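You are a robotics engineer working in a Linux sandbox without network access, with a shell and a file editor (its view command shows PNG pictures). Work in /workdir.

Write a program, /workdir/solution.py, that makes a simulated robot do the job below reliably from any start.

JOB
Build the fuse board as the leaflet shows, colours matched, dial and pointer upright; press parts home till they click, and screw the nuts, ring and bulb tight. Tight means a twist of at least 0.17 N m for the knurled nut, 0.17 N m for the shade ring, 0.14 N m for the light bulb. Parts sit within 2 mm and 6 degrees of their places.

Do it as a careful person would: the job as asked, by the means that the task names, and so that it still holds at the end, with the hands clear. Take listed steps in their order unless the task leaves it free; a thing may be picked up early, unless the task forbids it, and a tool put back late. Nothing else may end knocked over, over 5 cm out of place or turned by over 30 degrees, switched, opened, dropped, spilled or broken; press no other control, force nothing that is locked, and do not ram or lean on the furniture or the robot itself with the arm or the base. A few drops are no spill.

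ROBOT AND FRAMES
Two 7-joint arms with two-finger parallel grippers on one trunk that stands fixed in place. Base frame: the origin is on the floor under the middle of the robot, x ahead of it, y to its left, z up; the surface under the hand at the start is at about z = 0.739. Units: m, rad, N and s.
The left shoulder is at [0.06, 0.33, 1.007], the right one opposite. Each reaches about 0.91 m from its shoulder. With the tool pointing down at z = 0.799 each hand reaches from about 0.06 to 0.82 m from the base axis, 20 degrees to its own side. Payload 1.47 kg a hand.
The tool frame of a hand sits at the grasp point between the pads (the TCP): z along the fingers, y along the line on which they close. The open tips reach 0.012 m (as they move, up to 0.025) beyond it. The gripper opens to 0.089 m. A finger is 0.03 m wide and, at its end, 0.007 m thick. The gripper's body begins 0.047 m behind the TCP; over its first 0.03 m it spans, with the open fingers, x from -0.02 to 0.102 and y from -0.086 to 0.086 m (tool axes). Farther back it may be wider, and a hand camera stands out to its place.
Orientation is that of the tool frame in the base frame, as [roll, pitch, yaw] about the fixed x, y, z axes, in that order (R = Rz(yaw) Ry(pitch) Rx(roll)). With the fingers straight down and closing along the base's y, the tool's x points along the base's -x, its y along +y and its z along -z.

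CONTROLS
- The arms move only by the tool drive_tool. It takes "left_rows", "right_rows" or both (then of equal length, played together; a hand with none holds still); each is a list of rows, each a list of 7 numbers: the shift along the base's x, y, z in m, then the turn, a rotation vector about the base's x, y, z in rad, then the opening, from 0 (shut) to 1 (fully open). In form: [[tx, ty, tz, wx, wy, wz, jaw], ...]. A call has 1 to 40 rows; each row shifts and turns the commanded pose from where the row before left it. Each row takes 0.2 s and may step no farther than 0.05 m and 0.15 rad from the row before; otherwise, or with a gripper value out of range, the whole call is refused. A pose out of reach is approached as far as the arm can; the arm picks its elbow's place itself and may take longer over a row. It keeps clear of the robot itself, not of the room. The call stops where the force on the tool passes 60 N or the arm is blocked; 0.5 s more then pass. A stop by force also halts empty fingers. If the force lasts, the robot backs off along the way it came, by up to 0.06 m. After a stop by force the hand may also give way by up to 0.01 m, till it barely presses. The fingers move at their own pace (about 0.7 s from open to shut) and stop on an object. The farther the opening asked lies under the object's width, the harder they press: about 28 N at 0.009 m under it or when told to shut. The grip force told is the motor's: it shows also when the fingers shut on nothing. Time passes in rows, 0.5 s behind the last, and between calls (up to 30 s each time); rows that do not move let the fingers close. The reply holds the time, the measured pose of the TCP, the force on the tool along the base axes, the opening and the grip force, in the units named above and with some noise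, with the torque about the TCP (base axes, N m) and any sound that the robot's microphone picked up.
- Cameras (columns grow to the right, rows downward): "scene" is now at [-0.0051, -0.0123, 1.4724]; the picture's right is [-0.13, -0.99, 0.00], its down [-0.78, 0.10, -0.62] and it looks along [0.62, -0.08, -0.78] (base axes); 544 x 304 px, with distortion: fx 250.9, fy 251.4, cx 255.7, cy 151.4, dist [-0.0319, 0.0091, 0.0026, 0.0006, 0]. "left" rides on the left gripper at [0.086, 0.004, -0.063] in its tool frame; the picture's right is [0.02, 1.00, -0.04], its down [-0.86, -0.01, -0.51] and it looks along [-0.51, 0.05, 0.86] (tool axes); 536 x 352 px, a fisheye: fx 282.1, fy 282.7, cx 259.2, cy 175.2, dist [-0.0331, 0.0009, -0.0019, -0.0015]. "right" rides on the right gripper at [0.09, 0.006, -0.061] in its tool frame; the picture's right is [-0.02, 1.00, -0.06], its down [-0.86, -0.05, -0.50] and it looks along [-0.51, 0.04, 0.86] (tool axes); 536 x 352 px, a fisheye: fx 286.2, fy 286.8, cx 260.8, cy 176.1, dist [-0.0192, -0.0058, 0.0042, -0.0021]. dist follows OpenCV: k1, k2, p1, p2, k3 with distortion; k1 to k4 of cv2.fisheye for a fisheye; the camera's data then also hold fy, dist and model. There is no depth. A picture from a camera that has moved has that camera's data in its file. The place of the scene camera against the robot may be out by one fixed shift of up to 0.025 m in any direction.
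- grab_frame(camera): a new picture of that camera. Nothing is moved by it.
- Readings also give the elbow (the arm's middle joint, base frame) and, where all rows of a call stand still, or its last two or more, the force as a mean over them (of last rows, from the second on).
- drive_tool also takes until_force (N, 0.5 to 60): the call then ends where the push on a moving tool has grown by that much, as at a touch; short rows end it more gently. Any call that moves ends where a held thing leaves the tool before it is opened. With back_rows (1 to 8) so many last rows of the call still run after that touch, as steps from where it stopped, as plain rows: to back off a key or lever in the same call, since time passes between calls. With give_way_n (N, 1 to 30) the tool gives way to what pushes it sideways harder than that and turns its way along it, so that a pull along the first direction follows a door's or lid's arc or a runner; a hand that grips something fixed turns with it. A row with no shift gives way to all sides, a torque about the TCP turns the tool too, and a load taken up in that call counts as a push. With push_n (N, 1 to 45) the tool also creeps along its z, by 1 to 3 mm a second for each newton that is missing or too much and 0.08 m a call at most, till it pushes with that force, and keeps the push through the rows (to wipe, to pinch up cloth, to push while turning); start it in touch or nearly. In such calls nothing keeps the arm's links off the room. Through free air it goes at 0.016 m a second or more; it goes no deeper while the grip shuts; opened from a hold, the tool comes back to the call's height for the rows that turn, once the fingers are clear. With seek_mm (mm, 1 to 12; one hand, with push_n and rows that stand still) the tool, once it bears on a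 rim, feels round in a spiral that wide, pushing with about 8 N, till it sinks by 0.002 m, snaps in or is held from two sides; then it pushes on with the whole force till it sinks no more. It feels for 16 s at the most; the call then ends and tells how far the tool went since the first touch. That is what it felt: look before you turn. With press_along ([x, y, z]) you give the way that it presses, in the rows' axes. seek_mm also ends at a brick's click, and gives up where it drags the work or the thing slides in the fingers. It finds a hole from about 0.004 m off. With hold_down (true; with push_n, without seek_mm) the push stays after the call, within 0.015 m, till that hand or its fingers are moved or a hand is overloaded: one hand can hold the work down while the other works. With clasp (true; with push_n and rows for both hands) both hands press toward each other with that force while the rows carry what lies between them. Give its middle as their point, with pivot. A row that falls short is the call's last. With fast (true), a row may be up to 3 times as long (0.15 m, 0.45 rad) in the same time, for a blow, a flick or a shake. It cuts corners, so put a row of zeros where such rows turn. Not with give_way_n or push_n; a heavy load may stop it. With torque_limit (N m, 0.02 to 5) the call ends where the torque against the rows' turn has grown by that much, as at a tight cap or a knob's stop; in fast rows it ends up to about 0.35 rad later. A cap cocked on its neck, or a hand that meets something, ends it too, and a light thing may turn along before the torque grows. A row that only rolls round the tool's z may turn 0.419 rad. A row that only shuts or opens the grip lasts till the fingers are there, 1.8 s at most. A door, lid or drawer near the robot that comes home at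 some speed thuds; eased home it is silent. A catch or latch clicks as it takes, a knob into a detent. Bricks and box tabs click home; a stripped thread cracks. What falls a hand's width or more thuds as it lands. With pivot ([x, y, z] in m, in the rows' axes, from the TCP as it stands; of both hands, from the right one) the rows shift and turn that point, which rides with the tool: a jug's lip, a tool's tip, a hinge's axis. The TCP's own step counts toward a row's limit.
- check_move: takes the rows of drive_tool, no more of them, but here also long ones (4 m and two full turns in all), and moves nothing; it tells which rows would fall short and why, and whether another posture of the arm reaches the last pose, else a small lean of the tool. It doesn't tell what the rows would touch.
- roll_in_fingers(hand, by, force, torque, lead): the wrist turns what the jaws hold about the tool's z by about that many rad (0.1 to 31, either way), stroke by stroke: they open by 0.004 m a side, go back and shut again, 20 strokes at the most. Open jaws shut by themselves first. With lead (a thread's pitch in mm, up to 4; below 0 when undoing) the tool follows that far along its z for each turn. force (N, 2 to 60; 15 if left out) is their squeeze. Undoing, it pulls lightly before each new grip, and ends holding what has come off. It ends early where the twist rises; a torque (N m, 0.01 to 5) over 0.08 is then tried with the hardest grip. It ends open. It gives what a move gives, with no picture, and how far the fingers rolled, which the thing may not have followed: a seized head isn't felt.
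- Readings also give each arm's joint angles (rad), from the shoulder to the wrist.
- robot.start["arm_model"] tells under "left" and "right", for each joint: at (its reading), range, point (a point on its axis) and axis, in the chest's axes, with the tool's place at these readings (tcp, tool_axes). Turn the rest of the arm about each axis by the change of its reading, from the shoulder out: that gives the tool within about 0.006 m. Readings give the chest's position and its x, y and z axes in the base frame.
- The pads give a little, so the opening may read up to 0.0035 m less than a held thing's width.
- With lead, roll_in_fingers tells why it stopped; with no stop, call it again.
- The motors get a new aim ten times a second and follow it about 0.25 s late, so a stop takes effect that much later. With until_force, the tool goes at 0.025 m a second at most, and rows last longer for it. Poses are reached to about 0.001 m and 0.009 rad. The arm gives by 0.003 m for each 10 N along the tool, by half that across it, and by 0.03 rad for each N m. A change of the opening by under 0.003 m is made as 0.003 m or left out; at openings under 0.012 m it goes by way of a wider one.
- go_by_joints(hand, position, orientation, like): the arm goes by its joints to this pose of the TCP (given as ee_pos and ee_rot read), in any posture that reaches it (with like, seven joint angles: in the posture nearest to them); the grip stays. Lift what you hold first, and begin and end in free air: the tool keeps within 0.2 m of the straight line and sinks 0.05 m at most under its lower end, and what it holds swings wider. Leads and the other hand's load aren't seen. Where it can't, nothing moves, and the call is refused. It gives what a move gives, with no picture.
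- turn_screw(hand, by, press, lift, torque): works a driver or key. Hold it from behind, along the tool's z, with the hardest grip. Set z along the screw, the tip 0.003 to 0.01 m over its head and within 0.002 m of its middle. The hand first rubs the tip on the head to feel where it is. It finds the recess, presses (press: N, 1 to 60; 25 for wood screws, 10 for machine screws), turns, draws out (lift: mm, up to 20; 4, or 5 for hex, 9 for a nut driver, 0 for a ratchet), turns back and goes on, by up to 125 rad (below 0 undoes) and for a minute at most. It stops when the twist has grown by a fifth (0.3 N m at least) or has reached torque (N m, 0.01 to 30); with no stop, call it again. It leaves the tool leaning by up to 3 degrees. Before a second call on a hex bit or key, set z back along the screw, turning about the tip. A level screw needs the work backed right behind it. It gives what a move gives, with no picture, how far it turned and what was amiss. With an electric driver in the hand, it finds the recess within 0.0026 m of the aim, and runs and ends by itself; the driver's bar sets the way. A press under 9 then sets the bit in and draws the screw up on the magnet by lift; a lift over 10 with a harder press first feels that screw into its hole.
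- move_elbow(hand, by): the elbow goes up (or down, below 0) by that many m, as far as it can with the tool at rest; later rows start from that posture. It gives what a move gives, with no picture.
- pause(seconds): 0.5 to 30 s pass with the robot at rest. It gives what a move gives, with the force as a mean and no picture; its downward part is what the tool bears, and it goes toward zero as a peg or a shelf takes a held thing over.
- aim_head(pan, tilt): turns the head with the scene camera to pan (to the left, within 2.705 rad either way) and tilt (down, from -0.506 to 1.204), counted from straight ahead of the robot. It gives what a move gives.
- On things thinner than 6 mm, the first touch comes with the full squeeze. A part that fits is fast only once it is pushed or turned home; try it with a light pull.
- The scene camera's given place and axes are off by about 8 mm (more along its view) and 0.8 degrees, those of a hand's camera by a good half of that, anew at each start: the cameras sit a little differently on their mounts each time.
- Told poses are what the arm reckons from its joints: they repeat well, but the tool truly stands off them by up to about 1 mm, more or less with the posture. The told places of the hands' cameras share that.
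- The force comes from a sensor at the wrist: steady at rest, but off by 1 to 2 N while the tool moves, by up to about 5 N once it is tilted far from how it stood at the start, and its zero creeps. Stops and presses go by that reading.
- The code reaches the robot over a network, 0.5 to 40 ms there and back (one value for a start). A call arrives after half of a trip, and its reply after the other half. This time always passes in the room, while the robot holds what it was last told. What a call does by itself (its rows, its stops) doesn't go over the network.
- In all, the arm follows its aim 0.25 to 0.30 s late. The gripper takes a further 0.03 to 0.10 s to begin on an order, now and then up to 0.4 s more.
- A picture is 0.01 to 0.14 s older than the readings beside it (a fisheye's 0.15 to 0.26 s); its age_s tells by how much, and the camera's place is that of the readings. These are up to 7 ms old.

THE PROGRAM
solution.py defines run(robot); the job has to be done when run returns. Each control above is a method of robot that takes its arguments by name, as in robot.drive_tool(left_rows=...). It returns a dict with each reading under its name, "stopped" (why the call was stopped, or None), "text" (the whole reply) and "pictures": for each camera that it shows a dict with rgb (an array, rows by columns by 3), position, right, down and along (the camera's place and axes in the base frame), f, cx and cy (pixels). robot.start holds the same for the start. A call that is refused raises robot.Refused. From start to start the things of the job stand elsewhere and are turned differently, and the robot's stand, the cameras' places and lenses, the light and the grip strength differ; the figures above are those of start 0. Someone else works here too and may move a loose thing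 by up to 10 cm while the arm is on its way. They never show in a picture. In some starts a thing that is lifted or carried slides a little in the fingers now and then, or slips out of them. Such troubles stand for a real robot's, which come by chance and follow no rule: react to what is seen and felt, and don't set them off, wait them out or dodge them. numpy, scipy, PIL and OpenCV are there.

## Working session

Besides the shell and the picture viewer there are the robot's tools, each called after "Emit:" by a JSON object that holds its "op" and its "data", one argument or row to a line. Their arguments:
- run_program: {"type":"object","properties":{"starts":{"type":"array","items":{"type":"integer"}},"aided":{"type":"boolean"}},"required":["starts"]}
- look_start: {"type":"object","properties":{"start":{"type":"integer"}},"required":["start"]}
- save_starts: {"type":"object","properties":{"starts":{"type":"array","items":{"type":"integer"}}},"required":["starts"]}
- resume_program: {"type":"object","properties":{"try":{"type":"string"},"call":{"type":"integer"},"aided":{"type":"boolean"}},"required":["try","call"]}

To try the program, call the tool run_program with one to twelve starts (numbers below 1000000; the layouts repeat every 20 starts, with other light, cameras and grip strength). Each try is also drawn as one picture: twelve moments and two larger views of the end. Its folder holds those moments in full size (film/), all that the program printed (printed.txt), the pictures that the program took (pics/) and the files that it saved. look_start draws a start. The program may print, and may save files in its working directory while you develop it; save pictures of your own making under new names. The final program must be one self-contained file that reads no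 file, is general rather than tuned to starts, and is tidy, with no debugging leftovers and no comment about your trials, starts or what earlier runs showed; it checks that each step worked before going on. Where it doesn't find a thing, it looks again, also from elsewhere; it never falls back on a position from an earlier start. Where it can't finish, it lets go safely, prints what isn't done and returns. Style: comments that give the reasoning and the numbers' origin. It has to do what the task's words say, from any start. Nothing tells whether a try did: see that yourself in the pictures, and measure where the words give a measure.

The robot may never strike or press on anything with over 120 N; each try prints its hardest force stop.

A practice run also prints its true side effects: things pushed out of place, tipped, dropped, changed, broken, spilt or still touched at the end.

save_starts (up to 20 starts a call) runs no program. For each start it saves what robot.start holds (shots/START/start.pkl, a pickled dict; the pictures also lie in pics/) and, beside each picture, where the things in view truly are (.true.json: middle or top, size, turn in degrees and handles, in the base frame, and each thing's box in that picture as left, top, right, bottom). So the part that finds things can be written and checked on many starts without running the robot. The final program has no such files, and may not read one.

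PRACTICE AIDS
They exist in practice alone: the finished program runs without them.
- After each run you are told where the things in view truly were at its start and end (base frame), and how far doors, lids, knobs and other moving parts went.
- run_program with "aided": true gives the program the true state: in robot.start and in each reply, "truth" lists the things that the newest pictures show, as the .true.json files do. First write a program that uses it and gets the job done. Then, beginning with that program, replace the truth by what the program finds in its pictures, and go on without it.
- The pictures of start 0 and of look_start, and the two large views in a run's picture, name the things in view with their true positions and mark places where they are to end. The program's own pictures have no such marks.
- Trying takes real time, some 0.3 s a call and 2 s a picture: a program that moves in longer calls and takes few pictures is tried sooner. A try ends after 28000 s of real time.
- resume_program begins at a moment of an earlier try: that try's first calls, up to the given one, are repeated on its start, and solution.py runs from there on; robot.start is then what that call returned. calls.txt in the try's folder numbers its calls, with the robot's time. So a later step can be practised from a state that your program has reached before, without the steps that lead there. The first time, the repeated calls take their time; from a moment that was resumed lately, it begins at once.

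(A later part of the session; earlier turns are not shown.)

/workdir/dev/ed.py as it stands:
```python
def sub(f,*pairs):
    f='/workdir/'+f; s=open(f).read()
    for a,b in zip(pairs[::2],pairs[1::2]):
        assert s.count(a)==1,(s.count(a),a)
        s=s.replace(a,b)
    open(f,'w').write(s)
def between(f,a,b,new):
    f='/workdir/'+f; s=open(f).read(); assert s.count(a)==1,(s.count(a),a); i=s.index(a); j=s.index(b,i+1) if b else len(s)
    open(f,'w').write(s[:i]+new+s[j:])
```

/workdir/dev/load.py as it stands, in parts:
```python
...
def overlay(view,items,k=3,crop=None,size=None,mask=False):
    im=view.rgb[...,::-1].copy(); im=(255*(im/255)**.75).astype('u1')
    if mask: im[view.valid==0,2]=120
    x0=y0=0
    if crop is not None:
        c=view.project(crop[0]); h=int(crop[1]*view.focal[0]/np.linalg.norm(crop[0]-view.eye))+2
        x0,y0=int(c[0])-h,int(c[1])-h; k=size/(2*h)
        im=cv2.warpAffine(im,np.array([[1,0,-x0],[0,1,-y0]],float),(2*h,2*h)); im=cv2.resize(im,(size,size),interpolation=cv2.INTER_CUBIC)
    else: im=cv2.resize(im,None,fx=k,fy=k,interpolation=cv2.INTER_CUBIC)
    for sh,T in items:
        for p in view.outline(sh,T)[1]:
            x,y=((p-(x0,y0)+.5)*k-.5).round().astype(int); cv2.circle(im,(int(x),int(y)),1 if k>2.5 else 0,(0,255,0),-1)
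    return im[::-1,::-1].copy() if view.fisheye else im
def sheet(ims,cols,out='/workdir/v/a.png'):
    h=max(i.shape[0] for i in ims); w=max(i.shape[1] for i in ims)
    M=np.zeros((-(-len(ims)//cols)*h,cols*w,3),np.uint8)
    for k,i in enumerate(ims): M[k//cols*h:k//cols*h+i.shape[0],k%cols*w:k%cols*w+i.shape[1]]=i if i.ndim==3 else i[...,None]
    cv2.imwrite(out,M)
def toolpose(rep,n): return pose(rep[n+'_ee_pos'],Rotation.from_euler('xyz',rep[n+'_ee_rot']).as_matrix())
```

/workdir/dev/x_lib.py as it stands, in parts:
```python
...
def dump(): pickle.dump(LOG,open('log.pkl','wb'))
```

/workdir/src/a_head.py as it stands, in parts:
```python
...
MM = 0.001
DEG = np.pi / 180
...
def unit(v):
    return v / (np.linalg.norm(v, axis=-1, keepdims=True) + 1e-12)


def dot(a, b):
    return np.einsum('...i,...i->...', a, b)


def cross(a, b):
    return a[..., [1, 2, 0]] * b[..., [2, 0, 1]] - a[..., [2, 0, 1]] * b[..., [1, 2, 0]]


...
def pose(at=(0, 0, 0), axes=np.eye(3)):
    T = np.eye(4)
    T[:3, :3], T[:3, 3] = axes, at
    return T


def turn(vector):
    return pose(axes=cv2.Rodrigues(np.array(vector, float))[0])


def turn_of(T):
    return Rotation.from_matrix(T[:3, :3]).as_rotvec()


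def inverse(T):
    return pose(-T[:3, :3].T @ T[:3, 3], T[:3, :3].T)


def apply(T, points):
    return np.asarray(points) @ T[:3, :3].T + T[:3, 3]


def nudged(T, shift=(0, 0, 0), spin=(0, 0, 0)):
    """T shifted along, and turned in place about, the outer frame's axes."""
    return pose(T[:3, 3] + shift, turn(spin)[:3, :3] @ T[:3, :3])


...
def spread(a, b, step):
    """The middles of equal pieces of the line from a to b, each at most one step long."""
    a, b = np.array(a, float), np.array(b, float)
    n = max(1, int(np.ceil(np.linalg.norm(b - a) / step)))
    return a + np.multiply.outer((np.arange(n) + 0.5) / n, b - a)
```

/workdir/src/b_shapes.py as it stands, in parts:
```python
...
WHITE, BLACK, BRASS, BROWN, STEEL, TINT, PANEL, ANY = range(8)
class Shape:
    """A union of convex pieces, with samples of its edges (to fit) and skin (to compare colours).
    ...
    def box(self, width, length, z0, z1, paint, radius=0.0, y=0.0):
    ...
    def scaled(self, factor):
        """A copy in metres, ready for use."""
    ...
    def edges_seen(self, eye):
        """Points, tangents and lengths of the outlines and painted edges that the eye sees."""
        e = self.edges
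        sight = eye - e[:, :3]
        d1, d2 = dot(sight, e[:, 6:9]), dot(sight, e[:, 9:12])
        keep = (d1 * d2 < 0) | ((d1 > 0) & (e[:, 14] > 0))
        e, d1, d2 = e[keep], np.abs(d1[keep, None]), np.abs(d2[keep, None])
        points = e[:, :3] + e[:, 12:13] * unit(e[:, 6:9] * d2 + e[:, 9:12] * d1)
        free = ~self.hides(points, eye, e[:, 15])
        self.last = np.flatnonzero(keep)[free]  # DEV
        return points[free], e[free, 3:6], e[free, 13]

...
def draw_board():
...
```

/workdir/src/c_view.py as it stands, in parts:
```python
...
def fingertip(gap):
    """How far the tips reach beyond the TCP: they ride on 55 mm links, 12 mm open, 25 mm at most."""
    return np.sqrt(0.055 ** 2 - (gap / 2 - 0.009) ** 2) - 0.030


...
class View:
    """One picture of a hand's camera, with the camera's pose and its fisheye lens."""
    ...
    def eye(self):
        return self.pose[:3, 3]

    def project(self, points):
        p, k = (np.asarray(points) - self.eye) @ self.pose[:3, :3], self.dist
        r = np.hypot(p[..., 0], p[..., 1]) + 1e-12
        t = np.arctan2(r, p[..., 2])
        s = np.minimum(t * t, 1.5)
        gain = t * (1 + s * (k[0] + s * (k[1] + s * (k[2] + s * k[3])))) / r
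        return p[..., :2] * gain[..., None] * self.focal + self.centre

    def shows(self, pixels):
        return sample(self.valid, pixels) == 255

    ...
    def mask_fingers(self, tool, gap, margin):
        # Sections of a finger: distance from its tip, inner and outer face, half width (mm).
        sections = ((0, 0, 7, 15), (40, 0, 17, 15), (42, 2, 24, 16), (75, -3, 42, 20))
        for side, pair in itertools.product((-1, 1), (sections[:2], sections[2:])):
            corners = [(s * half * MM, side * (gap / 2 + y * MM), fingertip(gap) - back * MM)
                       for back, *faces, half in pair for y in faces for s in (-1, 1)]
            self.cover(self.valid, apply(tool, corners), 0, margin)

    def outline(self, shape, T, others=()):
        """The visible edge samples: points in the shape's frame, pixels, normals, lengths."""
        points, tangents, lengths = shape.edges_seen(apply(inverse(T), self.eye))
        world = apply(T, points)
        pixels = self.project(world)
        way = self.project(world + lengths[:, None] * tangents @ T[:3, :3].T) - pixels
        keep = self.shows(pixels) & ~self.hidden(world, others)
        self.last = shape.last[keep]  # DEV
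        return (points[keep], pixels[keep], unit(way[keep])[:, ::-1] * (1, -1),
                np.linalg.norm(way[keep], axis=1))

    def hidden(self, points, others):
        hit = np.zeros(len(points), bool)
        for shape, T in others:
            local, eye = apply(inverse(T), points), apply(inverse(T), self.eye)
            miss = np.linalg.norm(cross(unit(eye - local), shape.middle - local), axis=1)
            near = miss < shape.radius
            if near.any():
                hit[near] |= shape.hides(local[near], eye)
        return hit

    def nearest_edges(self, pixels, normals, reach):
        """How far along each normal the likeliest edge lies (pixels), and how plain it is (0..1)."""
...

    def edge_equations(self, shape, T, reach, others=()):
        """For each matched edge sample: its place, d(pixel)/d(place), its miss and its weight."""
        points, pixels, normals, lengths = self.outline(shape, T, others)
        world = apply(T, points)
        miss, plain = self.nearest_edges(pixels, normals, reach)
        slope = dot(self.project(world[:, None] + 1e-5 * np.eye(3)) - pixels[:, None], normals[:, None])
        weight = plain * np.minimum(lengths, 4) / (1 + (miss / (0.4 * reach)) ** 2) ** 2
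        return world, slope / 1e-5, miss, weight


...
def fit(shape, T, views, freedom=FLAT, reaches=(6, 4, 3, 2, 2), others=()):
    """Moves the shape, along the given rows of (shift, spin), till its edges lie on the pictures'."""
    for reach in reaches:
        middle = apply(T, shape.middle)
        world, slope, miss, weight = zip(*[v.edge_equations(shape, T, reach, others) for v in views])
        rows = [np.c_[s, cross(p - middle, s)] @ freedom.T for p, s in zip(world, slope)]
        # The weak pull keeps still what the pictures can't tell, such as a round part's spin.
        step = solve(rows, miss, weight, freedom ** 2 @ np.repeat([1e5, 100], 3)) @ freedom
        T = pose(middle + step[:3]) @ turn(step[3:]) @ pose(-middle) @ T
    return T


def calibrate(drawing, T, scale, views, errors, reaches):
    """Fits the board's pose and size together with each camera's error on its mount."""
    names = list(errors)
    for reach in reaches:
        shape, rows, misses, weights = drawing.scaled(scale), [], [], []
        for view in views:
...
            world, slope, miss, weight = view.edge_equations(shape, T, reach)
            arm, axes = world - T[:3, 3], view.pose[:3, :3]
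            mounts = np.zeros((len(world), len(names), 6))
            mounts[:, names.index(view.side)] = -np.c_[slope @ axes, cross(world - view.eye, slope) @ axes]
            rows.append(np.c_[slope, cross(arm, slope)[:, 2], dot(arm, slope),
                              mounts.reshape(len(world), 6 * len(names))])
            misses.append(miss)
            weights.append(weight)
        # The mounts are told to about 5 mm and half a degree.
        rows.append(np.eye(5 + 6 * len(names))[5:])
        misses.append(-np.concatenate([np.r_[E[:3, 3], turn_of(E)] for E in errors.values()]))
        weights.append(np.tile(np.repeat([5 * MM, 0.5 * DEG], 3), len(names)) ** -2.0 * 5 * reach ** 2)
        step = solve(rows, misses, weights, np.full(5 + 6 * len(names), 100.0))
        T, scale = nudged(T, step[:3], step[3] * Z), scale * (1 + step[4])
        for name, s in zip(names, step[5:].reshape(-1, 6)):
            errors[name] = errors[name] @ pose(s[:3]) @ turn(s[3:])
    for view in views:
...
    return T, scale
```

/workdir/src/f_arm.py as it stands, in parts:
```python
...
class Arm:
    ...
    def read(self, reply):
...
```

```bash
cd /workdir; grep -h "TROUBLE\|leant\|blocked\|DQ" runs/00[89]_start*/printed.txt | cut -c1-170 | head -30; for s in 0 3 5 8; do grep -h "drift\|wall" runs/008_start$s/printed.txt; done
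```

```text
  44.9 r go_by DQ=[0.12, 0.01, -0.13, -0.01, 0.01, 0.01, -0.0] [553.7, -98.6, 1013.8] F [-0.4, -1.4, -0.4] g88.8 
  44.2 r go_by DQ=[-0.11, 0.0, 0.1, -0.0, 0.01, 0.0, -0.01] [541.3, -101.8, 1046.7] F [0.1, 0.0, -0.3] g88.8 
  65.1 r go_by DQ=[-0.1, -0.0, 0.1, 0.0, -0.01, -0.0, 0.0] [459.0, -35.5, 1013.3] F [0.1, -0.1, 0.2] g88.8 
    TROUBLE no pose within reach
    TROUBLE no pose within reach
  18.7 l go_by DQ=[-0.07, -0.04, 0.1, -0.0, -0.05, -0.01, 0.03] [354.6, -86.2, 1008.9] F [0.3, -0.2, -0.5] g88.8 
  52.4 r go_by DQ=[-0.16, 0.0, 0.16, -0.0, -0.0, 0.0, 0.0] [439.0, -38.8, 1012.7] F [0.0, -0.1, 0.0] g89.0 
    wall (array([0.1305, 0.9914, 0.    ]), np.float64(0.5122080967561982))
    drift [ 1.082  0.672 -0.492  1.335  0.319  1.208  2.068] [-0.005  0.002  0.009 -0.005 -0.003  0.003  0.002]
    drift [ 0.41   0.225  0.049  1.932 -0.014  0.986 -1.035] [-0.003 -0.002  0.003  0.002  0.     0.     0.   ]
    wall (array([0.1219, 0.9925, 0.    ]), np.float64(0.5245340631882677))
    wall (array([-0.0175,  0.9998,  0.    ]), np.float64(0.6052225315211425))
    drift [ 2.08   0.304 -1.567  2.194  0.365  0.979  1.805] [ 0.004 -0.046  0.007  0.002 -0.053 -0.01   0.04 ]
    drift [ 0.771  0.344  0.066  1.768 -0.03   1.028 -0.653] [-0.005  0.003  0.007 -0.003 -0.001  0.003  0.004]
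    wall (array([-0.0175,  0.9998,  0.    ]), np.float64(0.6058333657464473))
    wall (array([0.0349, 0.9994, 0.    ]), np.float64(0.4626002718232541))
    drift [ 1.363  0.478 -0.639  1.676  0.316  1.094  2.129] [-0.009  0.     0.011 -0.004 -0.004  0.     0.002]
    drift [ 0.454  0.007  0.093  2.21  -0.002  0.922 -0.951] [-0.004  0.003  0.003 -0.006  0.     0.005 -0.002]
    wall (array([0.0262, 0.9997, 0.    ]), np.float64(0.4711073736413234))
    wall (array([-0.0523,  0.9986,  0.    ]), np.float64(0.7417187537473329))
    drift [-0.784 -0.318  0.923  2.412  0.309  0.949  1.428] [ 0.004  0.007 -0.003 -0.003 -0.007  0.002  0.005]
    drift [-0.372  0.384 -0.002  1.71   0.681  0.822 -1.339] [-0.002 -0.002  0.002  0.002 -0.002  0.     0.002]
    wall (array([-0.0523,  0.9986,  0.    ]), np.float64(0.7423695042939215))
```

```bash
cd /workdir; cat >> dev/load.py <<'E'
def readlog(path):
    out=[]
    with open(path,'rb') as f:
        while True:
            try: out.append(pickle.load(f))
            except EOFError: return out
def mkview(item):
    side,g,r,err=item; v=View(g['pictures'][side],side); v.tool,v.gap=toolpose(r,side),r[side+'_finger_gap']; v.mask_fingers(v.tool,v.gap,5); v.pose=v.told@err; v.truth=g.get('truth',[]); return v
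def survey(s):
    L=readlog(glob.glob(f'/workdir/runs/00[89]_start{s}/log.pkl')[0]); vs=[mkview(i) for i in L]; tr={}
    for v in vs:
        for t in v.truth: tr[t['name'],tuple(np.round(t['centre'],2))]=t
    b=[t for t in tr.values() if t['name']=='fuse board'][0]
    return vs,list(tr.values()),pose((*b['centre'][:2],b['foot_top_z'][0]))@turn(b['yaw']*DEG*Z),(b['size'][0]+b['size'][1])/.55
E
cat > t.py <<'E'
exec(open('dev/load.py').read())
res={}; ims=[]
for s in range(20):
    vs,tr,B,k=survey(s); E={'left':np.eye(4),'right':np.eye(4)}; t=time.time()
    B2,k2=calibrate(draw_board(),B,k,vs,E,(8,6,4,3,2,2,2)); res[s]=B2,k2,E
    print(s,len(vs),len(tr),((B2-B)[:3,3]/MM).round(1),round(k2/k*100-100,2),*[(e[:3,3]/MM).round(1) for e in E.values()],round(time.time()-t,1))
pickle.dump(res,open('v/cal.pkl','wb'))
E
python3 t.py
```

```text
0 16 16 [-0.3 -0.   0.4] -0.06 [5.9 2.4 1.8] [-0.6 -2.8  2.4] 0.3
1 18 16 [ 0.  -0.2 -0.2] -0.13 [2.1 0.3 2.3] [ 0.1 -0.7  2.3] 0.3
2 18 17 [-1.6  0.3  1.5] -0.37 [-0.   1.  -3.7] [ 0.   1.6 -6.5] 0.3
3 18 16 [0.5 0.7 1.9] -0.39 [-0.8 -0.6  1.6] [1.3 4.7 3.8] 0.3
4 17 17 [-0.6  0.2 -2. ] -0.51 [ 0.7 -1.1  3.3] [ 4.8 -1.2  2.7] 0.3
5 16 16 [0.6 0.2 0.8] -0.32 [ 3.5  3.2 -5.2] [ 2.  -1.1  5.6] 0.3
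6 18 17 [-0.1  0.4 -0.2] -0.43 [-3.5  2.2  2.5] [-0.7 -2.2 -9.3] 0.3
7 18 16 [-0.1 -0.4  0.6] -0.43 [-4.2 -0.4  0.4] [ 3.   0.7 -3. ] 0.3
8 16 17 [-0.4 -0.6  0.6] -0.41 [ 0.8  2.5 -2.3] [-0.9 -0.1  2.5] 0.3
9 18 16 [0.3 0.4 5.2] -0.18 [ 1.2  0.9 -0.6] [-2.   4.4 -5.7] 0.3
10 18 18 [ 0.9 -1.  -0.5] -0.38 [ 5.5  2.6 -2.9] [ 2.9 -1.   2.4] 0.3
11 18 17 [0.4 0.2 1.3] -0.28 [ 0.5  0.3 -3.5] [-2.6  1.  -0.6] 0.3
12 18 16 [-0.2  0.2  0.7] -0.32 [0.3 0.4 1.3] [-4.6  0.5  8. ] 0.3
13 18 16 [ 0.3 -0.3  0.8] -0.07 [4.9 3.4 0.3] [ 0.1  3.2 -8. ] 0.3
14 18 17 [ 0.3 -0.2 -0.6] -0.18 [ 1.6  3.3 -3.9] [-0.4 -0.5 -2.9] 0.3
15 16 18 [ 1.5 -0.3  2.5] -0.21 [ 2.7 -1.  -1.3] [-4.4 -1.2 -2.5] 0.3
16 16 16 [-0.  -1.2 -0.2] -0.28 [-1.5 -2.2 -1.8] [-0.4 -1.   3.3] 0.3
17 16 16 [ 0.5 -0.4  0.2] -0.1 [ 1.6 -1.6  2. ] [0.4 0.  5.7] 0.3
18 18 18 [ 1.1 -0.3  0.5] 0.08 [2.5 0.3 6. ] [ 1.  -2.3 -3.8] 0.3
19 18 18 [-1.3 -1.  -0.1] -0.38 [0.9 2.4 2.7] [2.5 1.1 2.3] 0.3
```

```bash
cd /workdir; cat > t.py <<'E'
exec(open('dev/load.py').read())
_solve=solve
def solve(r,m,w,p):
    if len(p)==17: p=p.copy(); p[2]=1e14
    return _solve(r,m,w,p)
res={}; ims=[]
def fingers(gap):
    s=Shape(2); t=fingertip(gap)/MM
    for side in (-1,1): s.box(30,7,t-30,t,BLACK,0.5,y=side*(gap/MM/2+3.5))
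    return s.scaled(1)
for s in range(20):
    vs,tr,B,k=survey(s); E={'left':np.eye(4),'right':np.eye(4)}
    B2,k2=calibrate(draw_board(),B,k,vs,E,(8,6,4,3,2,2,2)); res[s]=B2,k2,E
    if s in (0,4,6,12):
        v=vs[2]
        for side in (1,-1): ims.append(overlay(v,[(fingers(v.gap),v.tool)] if not v.valid.fill(255) else 0,crop=(apply(v.tool,(0,side*.046,-.002)),.03),size=400))
pickle.dump(res,open('v/cal.pkl','wb')); sheet(ims,4)
E
python3 t.py
```

```text
Traceback (most recent call last):
  File "/workdir/t.py", line 16, in <module>
    for side in (1,-1): ims.append(overlay(v,[(fingers(v.gap),v.tool)] if not v.valid.fill(255) else 0,crop=(apply(v.tool,(0,side*.046,-.002)),.03),size=400))
                                   ~~~~~~~^^^^^^^^^^^^^^^^^^^^^^^^^^^^^^^^^^^^^^^^^^^^^^^^^^^^^^^^^^^^^^^^^^^^^^^^^^^^^^^^^^^^^^^^^^^^^^^^^^^^^^^^^^^^^^^^^^^
  File "<string>", line 18, in overlay
AttributeError: 'View' object has no attribute 'fisheye'
```

View /workdir/v/a.png

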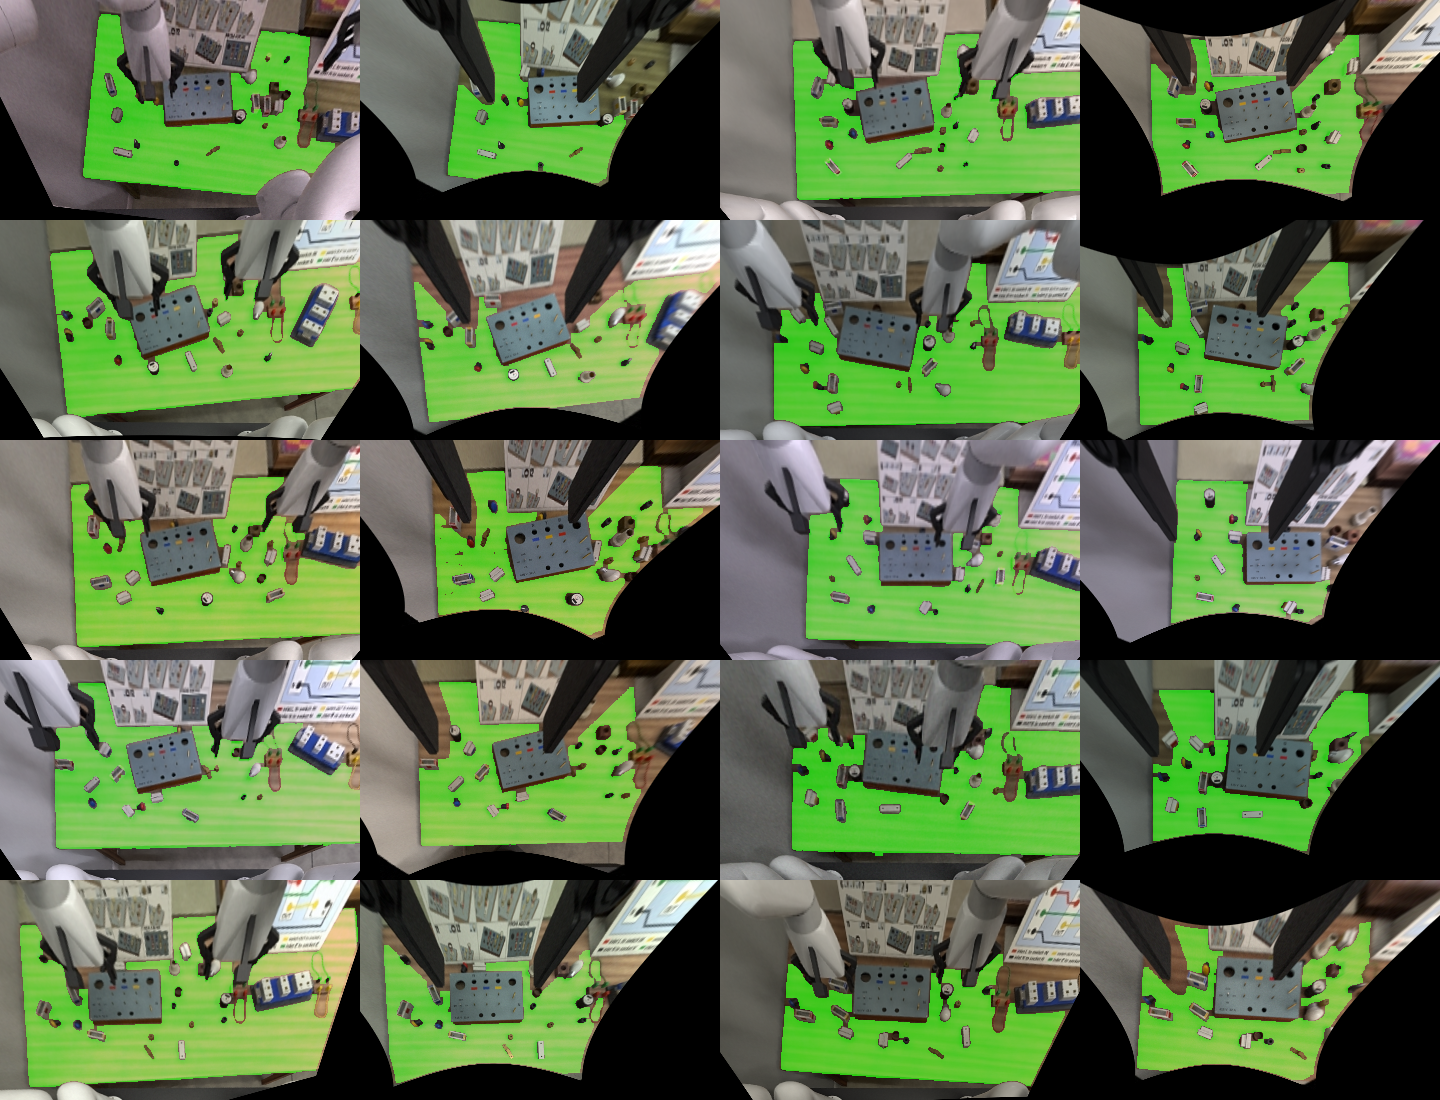

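```bash
cd /workdir; sed -i 's/ if view.fisheye else im//' dev/load.py; python3 t.py && echo ok
```

```text
ok
```

View /workdir/v/a.png

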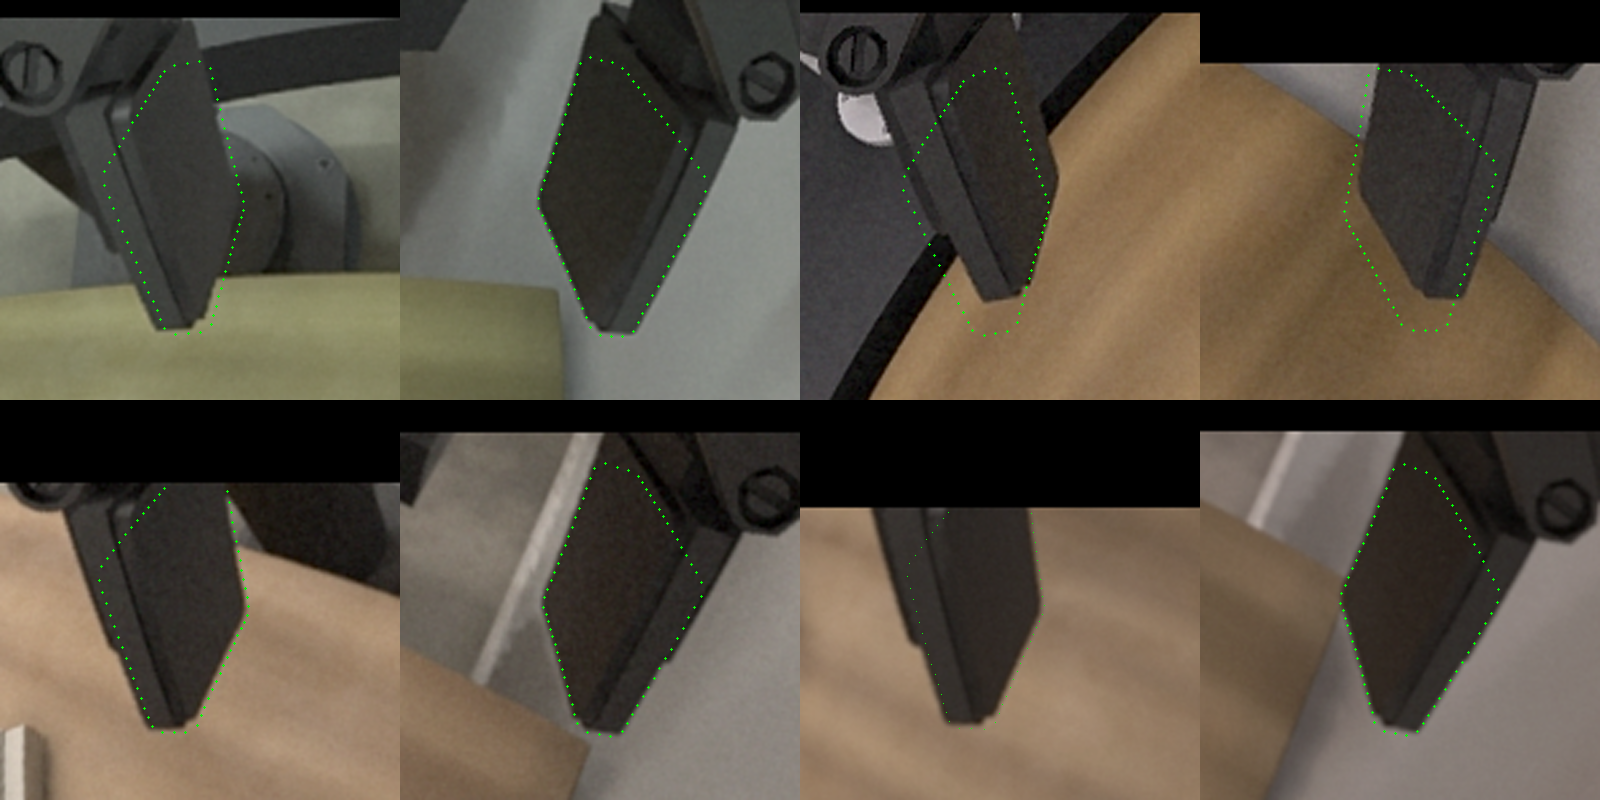

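```bash
cd /workdir/dev; python3 - <<'E'
from ed import *
between('src/c_view.py','    def outline(self','    def hidden','''    def outline(self, shape, T, others=()):
        """The visible edge samples, as points and short strokes along the edges."""
        points, strokes = shape.edges_seen(apply(inverse(T), self.eye))
        points, strokes = apply(T, points), strokes @ T[:3, :3].T
        keep = self.shows(self.project(points)) & ~self.hidden(points, others)
        return points[keep], strokes[keep]

''')
between('src/c_view.py','    def edge_equations','def solve','''    def match(self, points, strokes, reach):
        """For each edge sample: its place, d(pixel)/d(place), its miss and its weight."""
        pixels = self.project(points)
        way = self.project(points + strokes) - pixels
        normals = unit(way)[:, ::-1] * (1, -1)
        miss, plain = self.nearest_edges(pixels, normals, reach)
        slope = dot(self.project(points[:, None] + 1e-5 * np.eye(3)) - pixels[:, None], normals[:, None])
        weight = plain * np.minimum(np.linalg.norm(way, axis=1), 4) / (1 + (miss / (0.4 * reach)) ** 2) ** 2
        return points, slope / 1e-5, miss, weight


''')
between('src/c_view.py','def calibrate',None,'''def finger_edges(tool, gap):
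    """Edge samples of the fingers' ends; the lines (mm) are counted from the pad's end."""
    lines = (((-12, 0, FE[0]), (12, 0, FE[0])), ((-15, FE[1], -20), (-15, FE[1], -2)),
             ((15, 2.5, FE[2]), (15, 6, FE[2])), ((15, FE[3], -11), (15, FE[3], -1)))
    rows = np.array([((point * MM + (0, gap / 2, fingertip(gap))) * (1, side, 1),
                      unit(np.subtract(b, a)) * (MM, side * MM, MM))
                     for a, b in lines for point in spread(a, b, 1.5) for side in (-1, 1)])
    return apply(tool, rows[:, 0]), rows[:, 1] @ tool[:3, :3].T


def calibrate(T, scale, views, errors):
    """Fits the board's pose and size together with each camera's error on its mount.

    The fingers tie each camera to its tool; the arm's way between the pictures gives the size.
    """
    sides, drawing = list(errors), draw_board()
    for reach in (14, 12, 10, 8, 6, 5, 4, 3, 2, 2, 2):
        shape, rows, misses, weights = drawing.scaled(scale), [], [], []
        for view in views:
            view.pose = view.told @ errors[view.side]
            for on_board, edges in enumerate((finger_edges(view.tool, view.gap), view.outline(shape, T))):
                points, slope, miss, weight = view.match(*edges, reach)
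                arm, axes = points - T[:3, 3], view.pose[:3, :3]
                mount = np.c_[slope @ axes, cross(points - view.eye, slope) @ axes]
                rows.append(np.hstack([on_board * np.c_[slope, cross(arm, slope)[:, 2], dot(arm, slope)],
                                       *[-mount * (side == view.side) for side in sides]]))
                misses.append(miss)
                weights.append(weight)
        # The mounts are told to about 5 mm and half a degree.
        rows.append(np.eye(17)[5:])
        misses.append(-np.concatenate([np.r_[E[:3, 3], turn_of(E)] for E in errors.values()]))
        weights.append(np.tile(np.repeat([5 * MM, 0.5 * DEG], 3), 2) ** -2.0 * 5 * reach ** 2)
        step = solve(rows, misses, weights, np.full(17, 100.0))
        T, scale = nudged(T, step[:3], step[3] * Z), scale * (1 + step[4])
        for side, s in zip(sides, step[5:].reshape(2, 6)):
            errors[side] = errors[side] @ pose(s[:3]) @ turn(s[3:])
    for view in views:
        view.pose = view.told @ errors[view.side]
    return T, scale
''')
sub('src/c_view.py','zip(*[v.edge_equations(shape, T, reach, others) for v in views])','zip(*[v.match(*v.outline(shape, T, others), reach) for v in views])')
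sub('src/b_shapes.py','''        self.last = np.flatnonzero(keep)[free]  # DEV
        return points[free], e[free, 3:6], e[free, 13]''','        return points[free], e[free, 3:6] * e[free, 13:14]','Points, tangents and lengths of the outlines','Points on, and strokes along, the outlines')
sub('dev/load.py','view.outline(sh,T)[1]','view.project(view.outline(sh,T)[0])')
E
cd ..; cat > t.py <<'E'
exec(open('dev/load.py').read())
D=[survey(s) for s in range(20)]
for d in D:
    for v in d[0]: v.tones=None
FE=np.array([-.7,.2,-.4,7.0]); n=np.repeat(range(4),[32,24,6,14])
for it in range(4):
    res={}; M=[]; O=[]
    for s,(vs,tr,B,k) in enumerate(D):
        E={'left':np.eye(4),'right':np.eye(4)}
        B2,k2=calibrate(B,k,vs,E); res[s]=B2,k2,E
        O.append([*((B2-B)[:3,3]/MM),k2/k*100-100,*E['left'][:3,3]/MM,*turn_of(E['left'])/DEG,*E['right'][:3,3]/MM,*turn_of(E['right'])/DEG])
        for side in E:
            r=[]
            for v in vs:
                if v.side==side:
                    p,sl,miss,w=v.match(*finger_edges(v.tool,v.gap),3); sl=sl@v.tool[:3,:3]; sg=np.tile([-1,1],len(p)//2)
                    r.append(miss/np.where(n%2,sl[:,1]*sg,sl[:,2])/MM)
            r=np.median(r,0); M.append([np.mean(r[n==i]) for i in range(4)])
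    M=np.array(M); O=np.array(O); print(FE,np.median(M,0),M.std(0)); print(O.mean(0).round(2)); print(O.std(0).round(2)); FE+=np.median(M,0)
print(O.round(1))
E
python3 t.py
```

```text
[-0.7  0.2 -0.4  7. ] [-0.0652 -0.0464 -0.7306  0.3295] [0.3917 0.0888 0.3762 0.1447]
[ 0.14 -0.01 -0.31 -0.29  0.85  0.72  1.   -0.07  0.01  0.08 -0.24 -0.64  0.04 -0.1   0.   -0.05]
[0.61 0.55 0.71 0.12 2.85 2.5  4.48 0.32 0.27 0.24 2.49 2.44 5.99 0.29 0.24 0.3 ]
[-0.7652  0.1536 -1.1306  7.3295] [-0.1076  0.0189 -0.0494  0.0415] [0.3201 0.0891 0.2473 0.0945]
[ 0.14 -0.01 -0.18 -0.29  0.81  0.75  0.85 -0.07  0.01  0.07 -0.24 -0.66 -0.11 -0.11  0.   -0.05]
[0.62 0.54 0.68 0.12 2.87 2.55 4.52 0.32 0.27 0.24 2.5  2.48 6.   0.29 0.24 0.3 ]
[-0.8728  0.1725 -1.18    7.371 ] [-0.0886  0.0189 -0.0486  0.0265] [0.3145 0.0879 0.2441 0.0936]
[ 0.13 -0.01 -0.09 -0.28  0.81  0.75  0.76 -0.07  0.01  0.07 -0.24 -0.65 -0.21 -0.11  0.   -0.05]
[0.62 0.54 0.68 0.12 2.88 2.55 4.52 0.32 0.27 0.24 2.5  2.48 6.   0.29 0.24 0.3 ]
[-0.9614  0.1915 -1.2286  7.3975] [-0.0755  0.0168 -0.0529  0.0216] [0.3106 0.0882 0.2416 0.0936]
[ 0.13 -0.01 -0.03 -0.28  0.81  0.76  0.68 -0.07  0.01  0.07 -0.24 -0.65 -0.29 -0.11  0.   -0.04]
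[0.61 0.54 0.67 0.12 2.88 2.55 4.52 0.32 0.27 0.24 2.5  2.49 5.99 0.29 0.24 0.3 ]
[[ -0.2   0.2  -0.3  -0.    5.5   2.7   2.7  -0.6  -0.2   0.   -1.1  -2.9   3.1   0.1  -0.3   0.1]
 [  0.1  -0.2  -1.3  -0.3   1.7   0.    3.6  -0.4   0.1   0.1  -0.7  -1.7   3.4   0.1   0.1   0. ]
 [ -1.4   0.7   0.4  -0.4  -1.    0.   -2.2  -0.2  -0.2   0.4   0.4   0.5  -6.    0.2  -0.1   0.3]
 [  0.4   0.7   1.   -0.4  -1.   -1.3   2.8  -0.3  -0.3   0.2   0.8   4.8   4.8   0.   -0.3   0.3]
 [  0.2   0.1  -1.4  -0.2   3.4  -3.7   2.4   0.9   0.2   0.1   4.7  -0.8  -2.4  -0.3   0.4  -0.1]
 [  0.6   0.6  -0.5  -0.3   3.1   2.1  -4.6  -0.5   0.2   0.1   1.9  -1.2   6.7   0.1   0.   -0.4]
 [ -0.1   0.5   0.   -0.3  -4.1   2.5   2.2   0.1   0.2   0.4  -1.6  -2.1 -11.1  -0.3  -0.2   0. ]
 [  0.   -0.2   0.   -0.4  -4.9  -0.8   1.1   0.   -0.4   0.4   2.9   0.4  -2.6  -0.6  -0.1   0. ]
 [ -0.4  -0.6  -0.2  -0.5   0.1   2.3  -1.4   0.   -0.3   0.   -1.2  -2.5   2.7  -0.6   0.    0.3]
 [  0.5   1.    0.8  -0.2  -2.   -0.7  14.4   0.2   0.3  -0.5  -2.1   2.9  -1.6  -0.4  -0.4  -0.1]
 [  0.9  -1.   -0.6  -0.4   5.4   3.1  -2.8   0.1  -0.2   0.1   2.7  -0.8   2.8  -0.3   0.2  -0.5]
 [  0.2   0.2   0.2  -0.3   0.6  -0.3  -2.1  -0.2  -0.1  -0.1  -4.4  -2.9   5.    0.2  -0.3  -0.9]
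 [ -0.2   0.2   0.2  -0.3  -0.1   0.    1.6  -0.   -0.3   0.2  -4.7   0.1   8.4   0.2   0.4  -0.3]
 [  0.3  -0.3   0.3  -0.1   4.8   3.4   0.8  -0.2  -0.2  -0.2  -0.2   3.4  -7.4  -0.    0.    0.1]
 [ -0.1  -0.3  -0.8  -0.4   1.5   3.6  -3.4   0.1  -0.1  -0.1   1.3  -2.3 -12.6   0.4   0.   -0. ]
 [  1.6  -0.2   1.2  -0.2   3.2  -1.9  -0.    0.1   0.4  -0.3  -4.9  -1.5  -1.3  -0.2   0.2   0. ]
 [ -0.   -1.1  -0.3  -0.3  -2.5  -2.4  -1.7  -0.5   0.2   0.5  -1.3  -1.9   3.4  -0.4   0.   -0.2]
 [  0.4  -0.4   0.2  -0.1   1.3  -1.2   2.3   0.1  -0.2  -0.1   0.4   1.1   5.4  -0.3  -0.1   0.2]
 [  0.6   0.1   0.6  -0.2   1.8   0.2   6.2   0.    0.2  -0.    0.1  -6.4  -9.1   0.2   0.5   0.3]
 [ -0.9  -0.2  -0.3  -0.2  -0.7   7.6  -8.3  -0.2   0.6   0.1   2.3   1.1   2.6  -0.4  -0.1  -0.1]]
```

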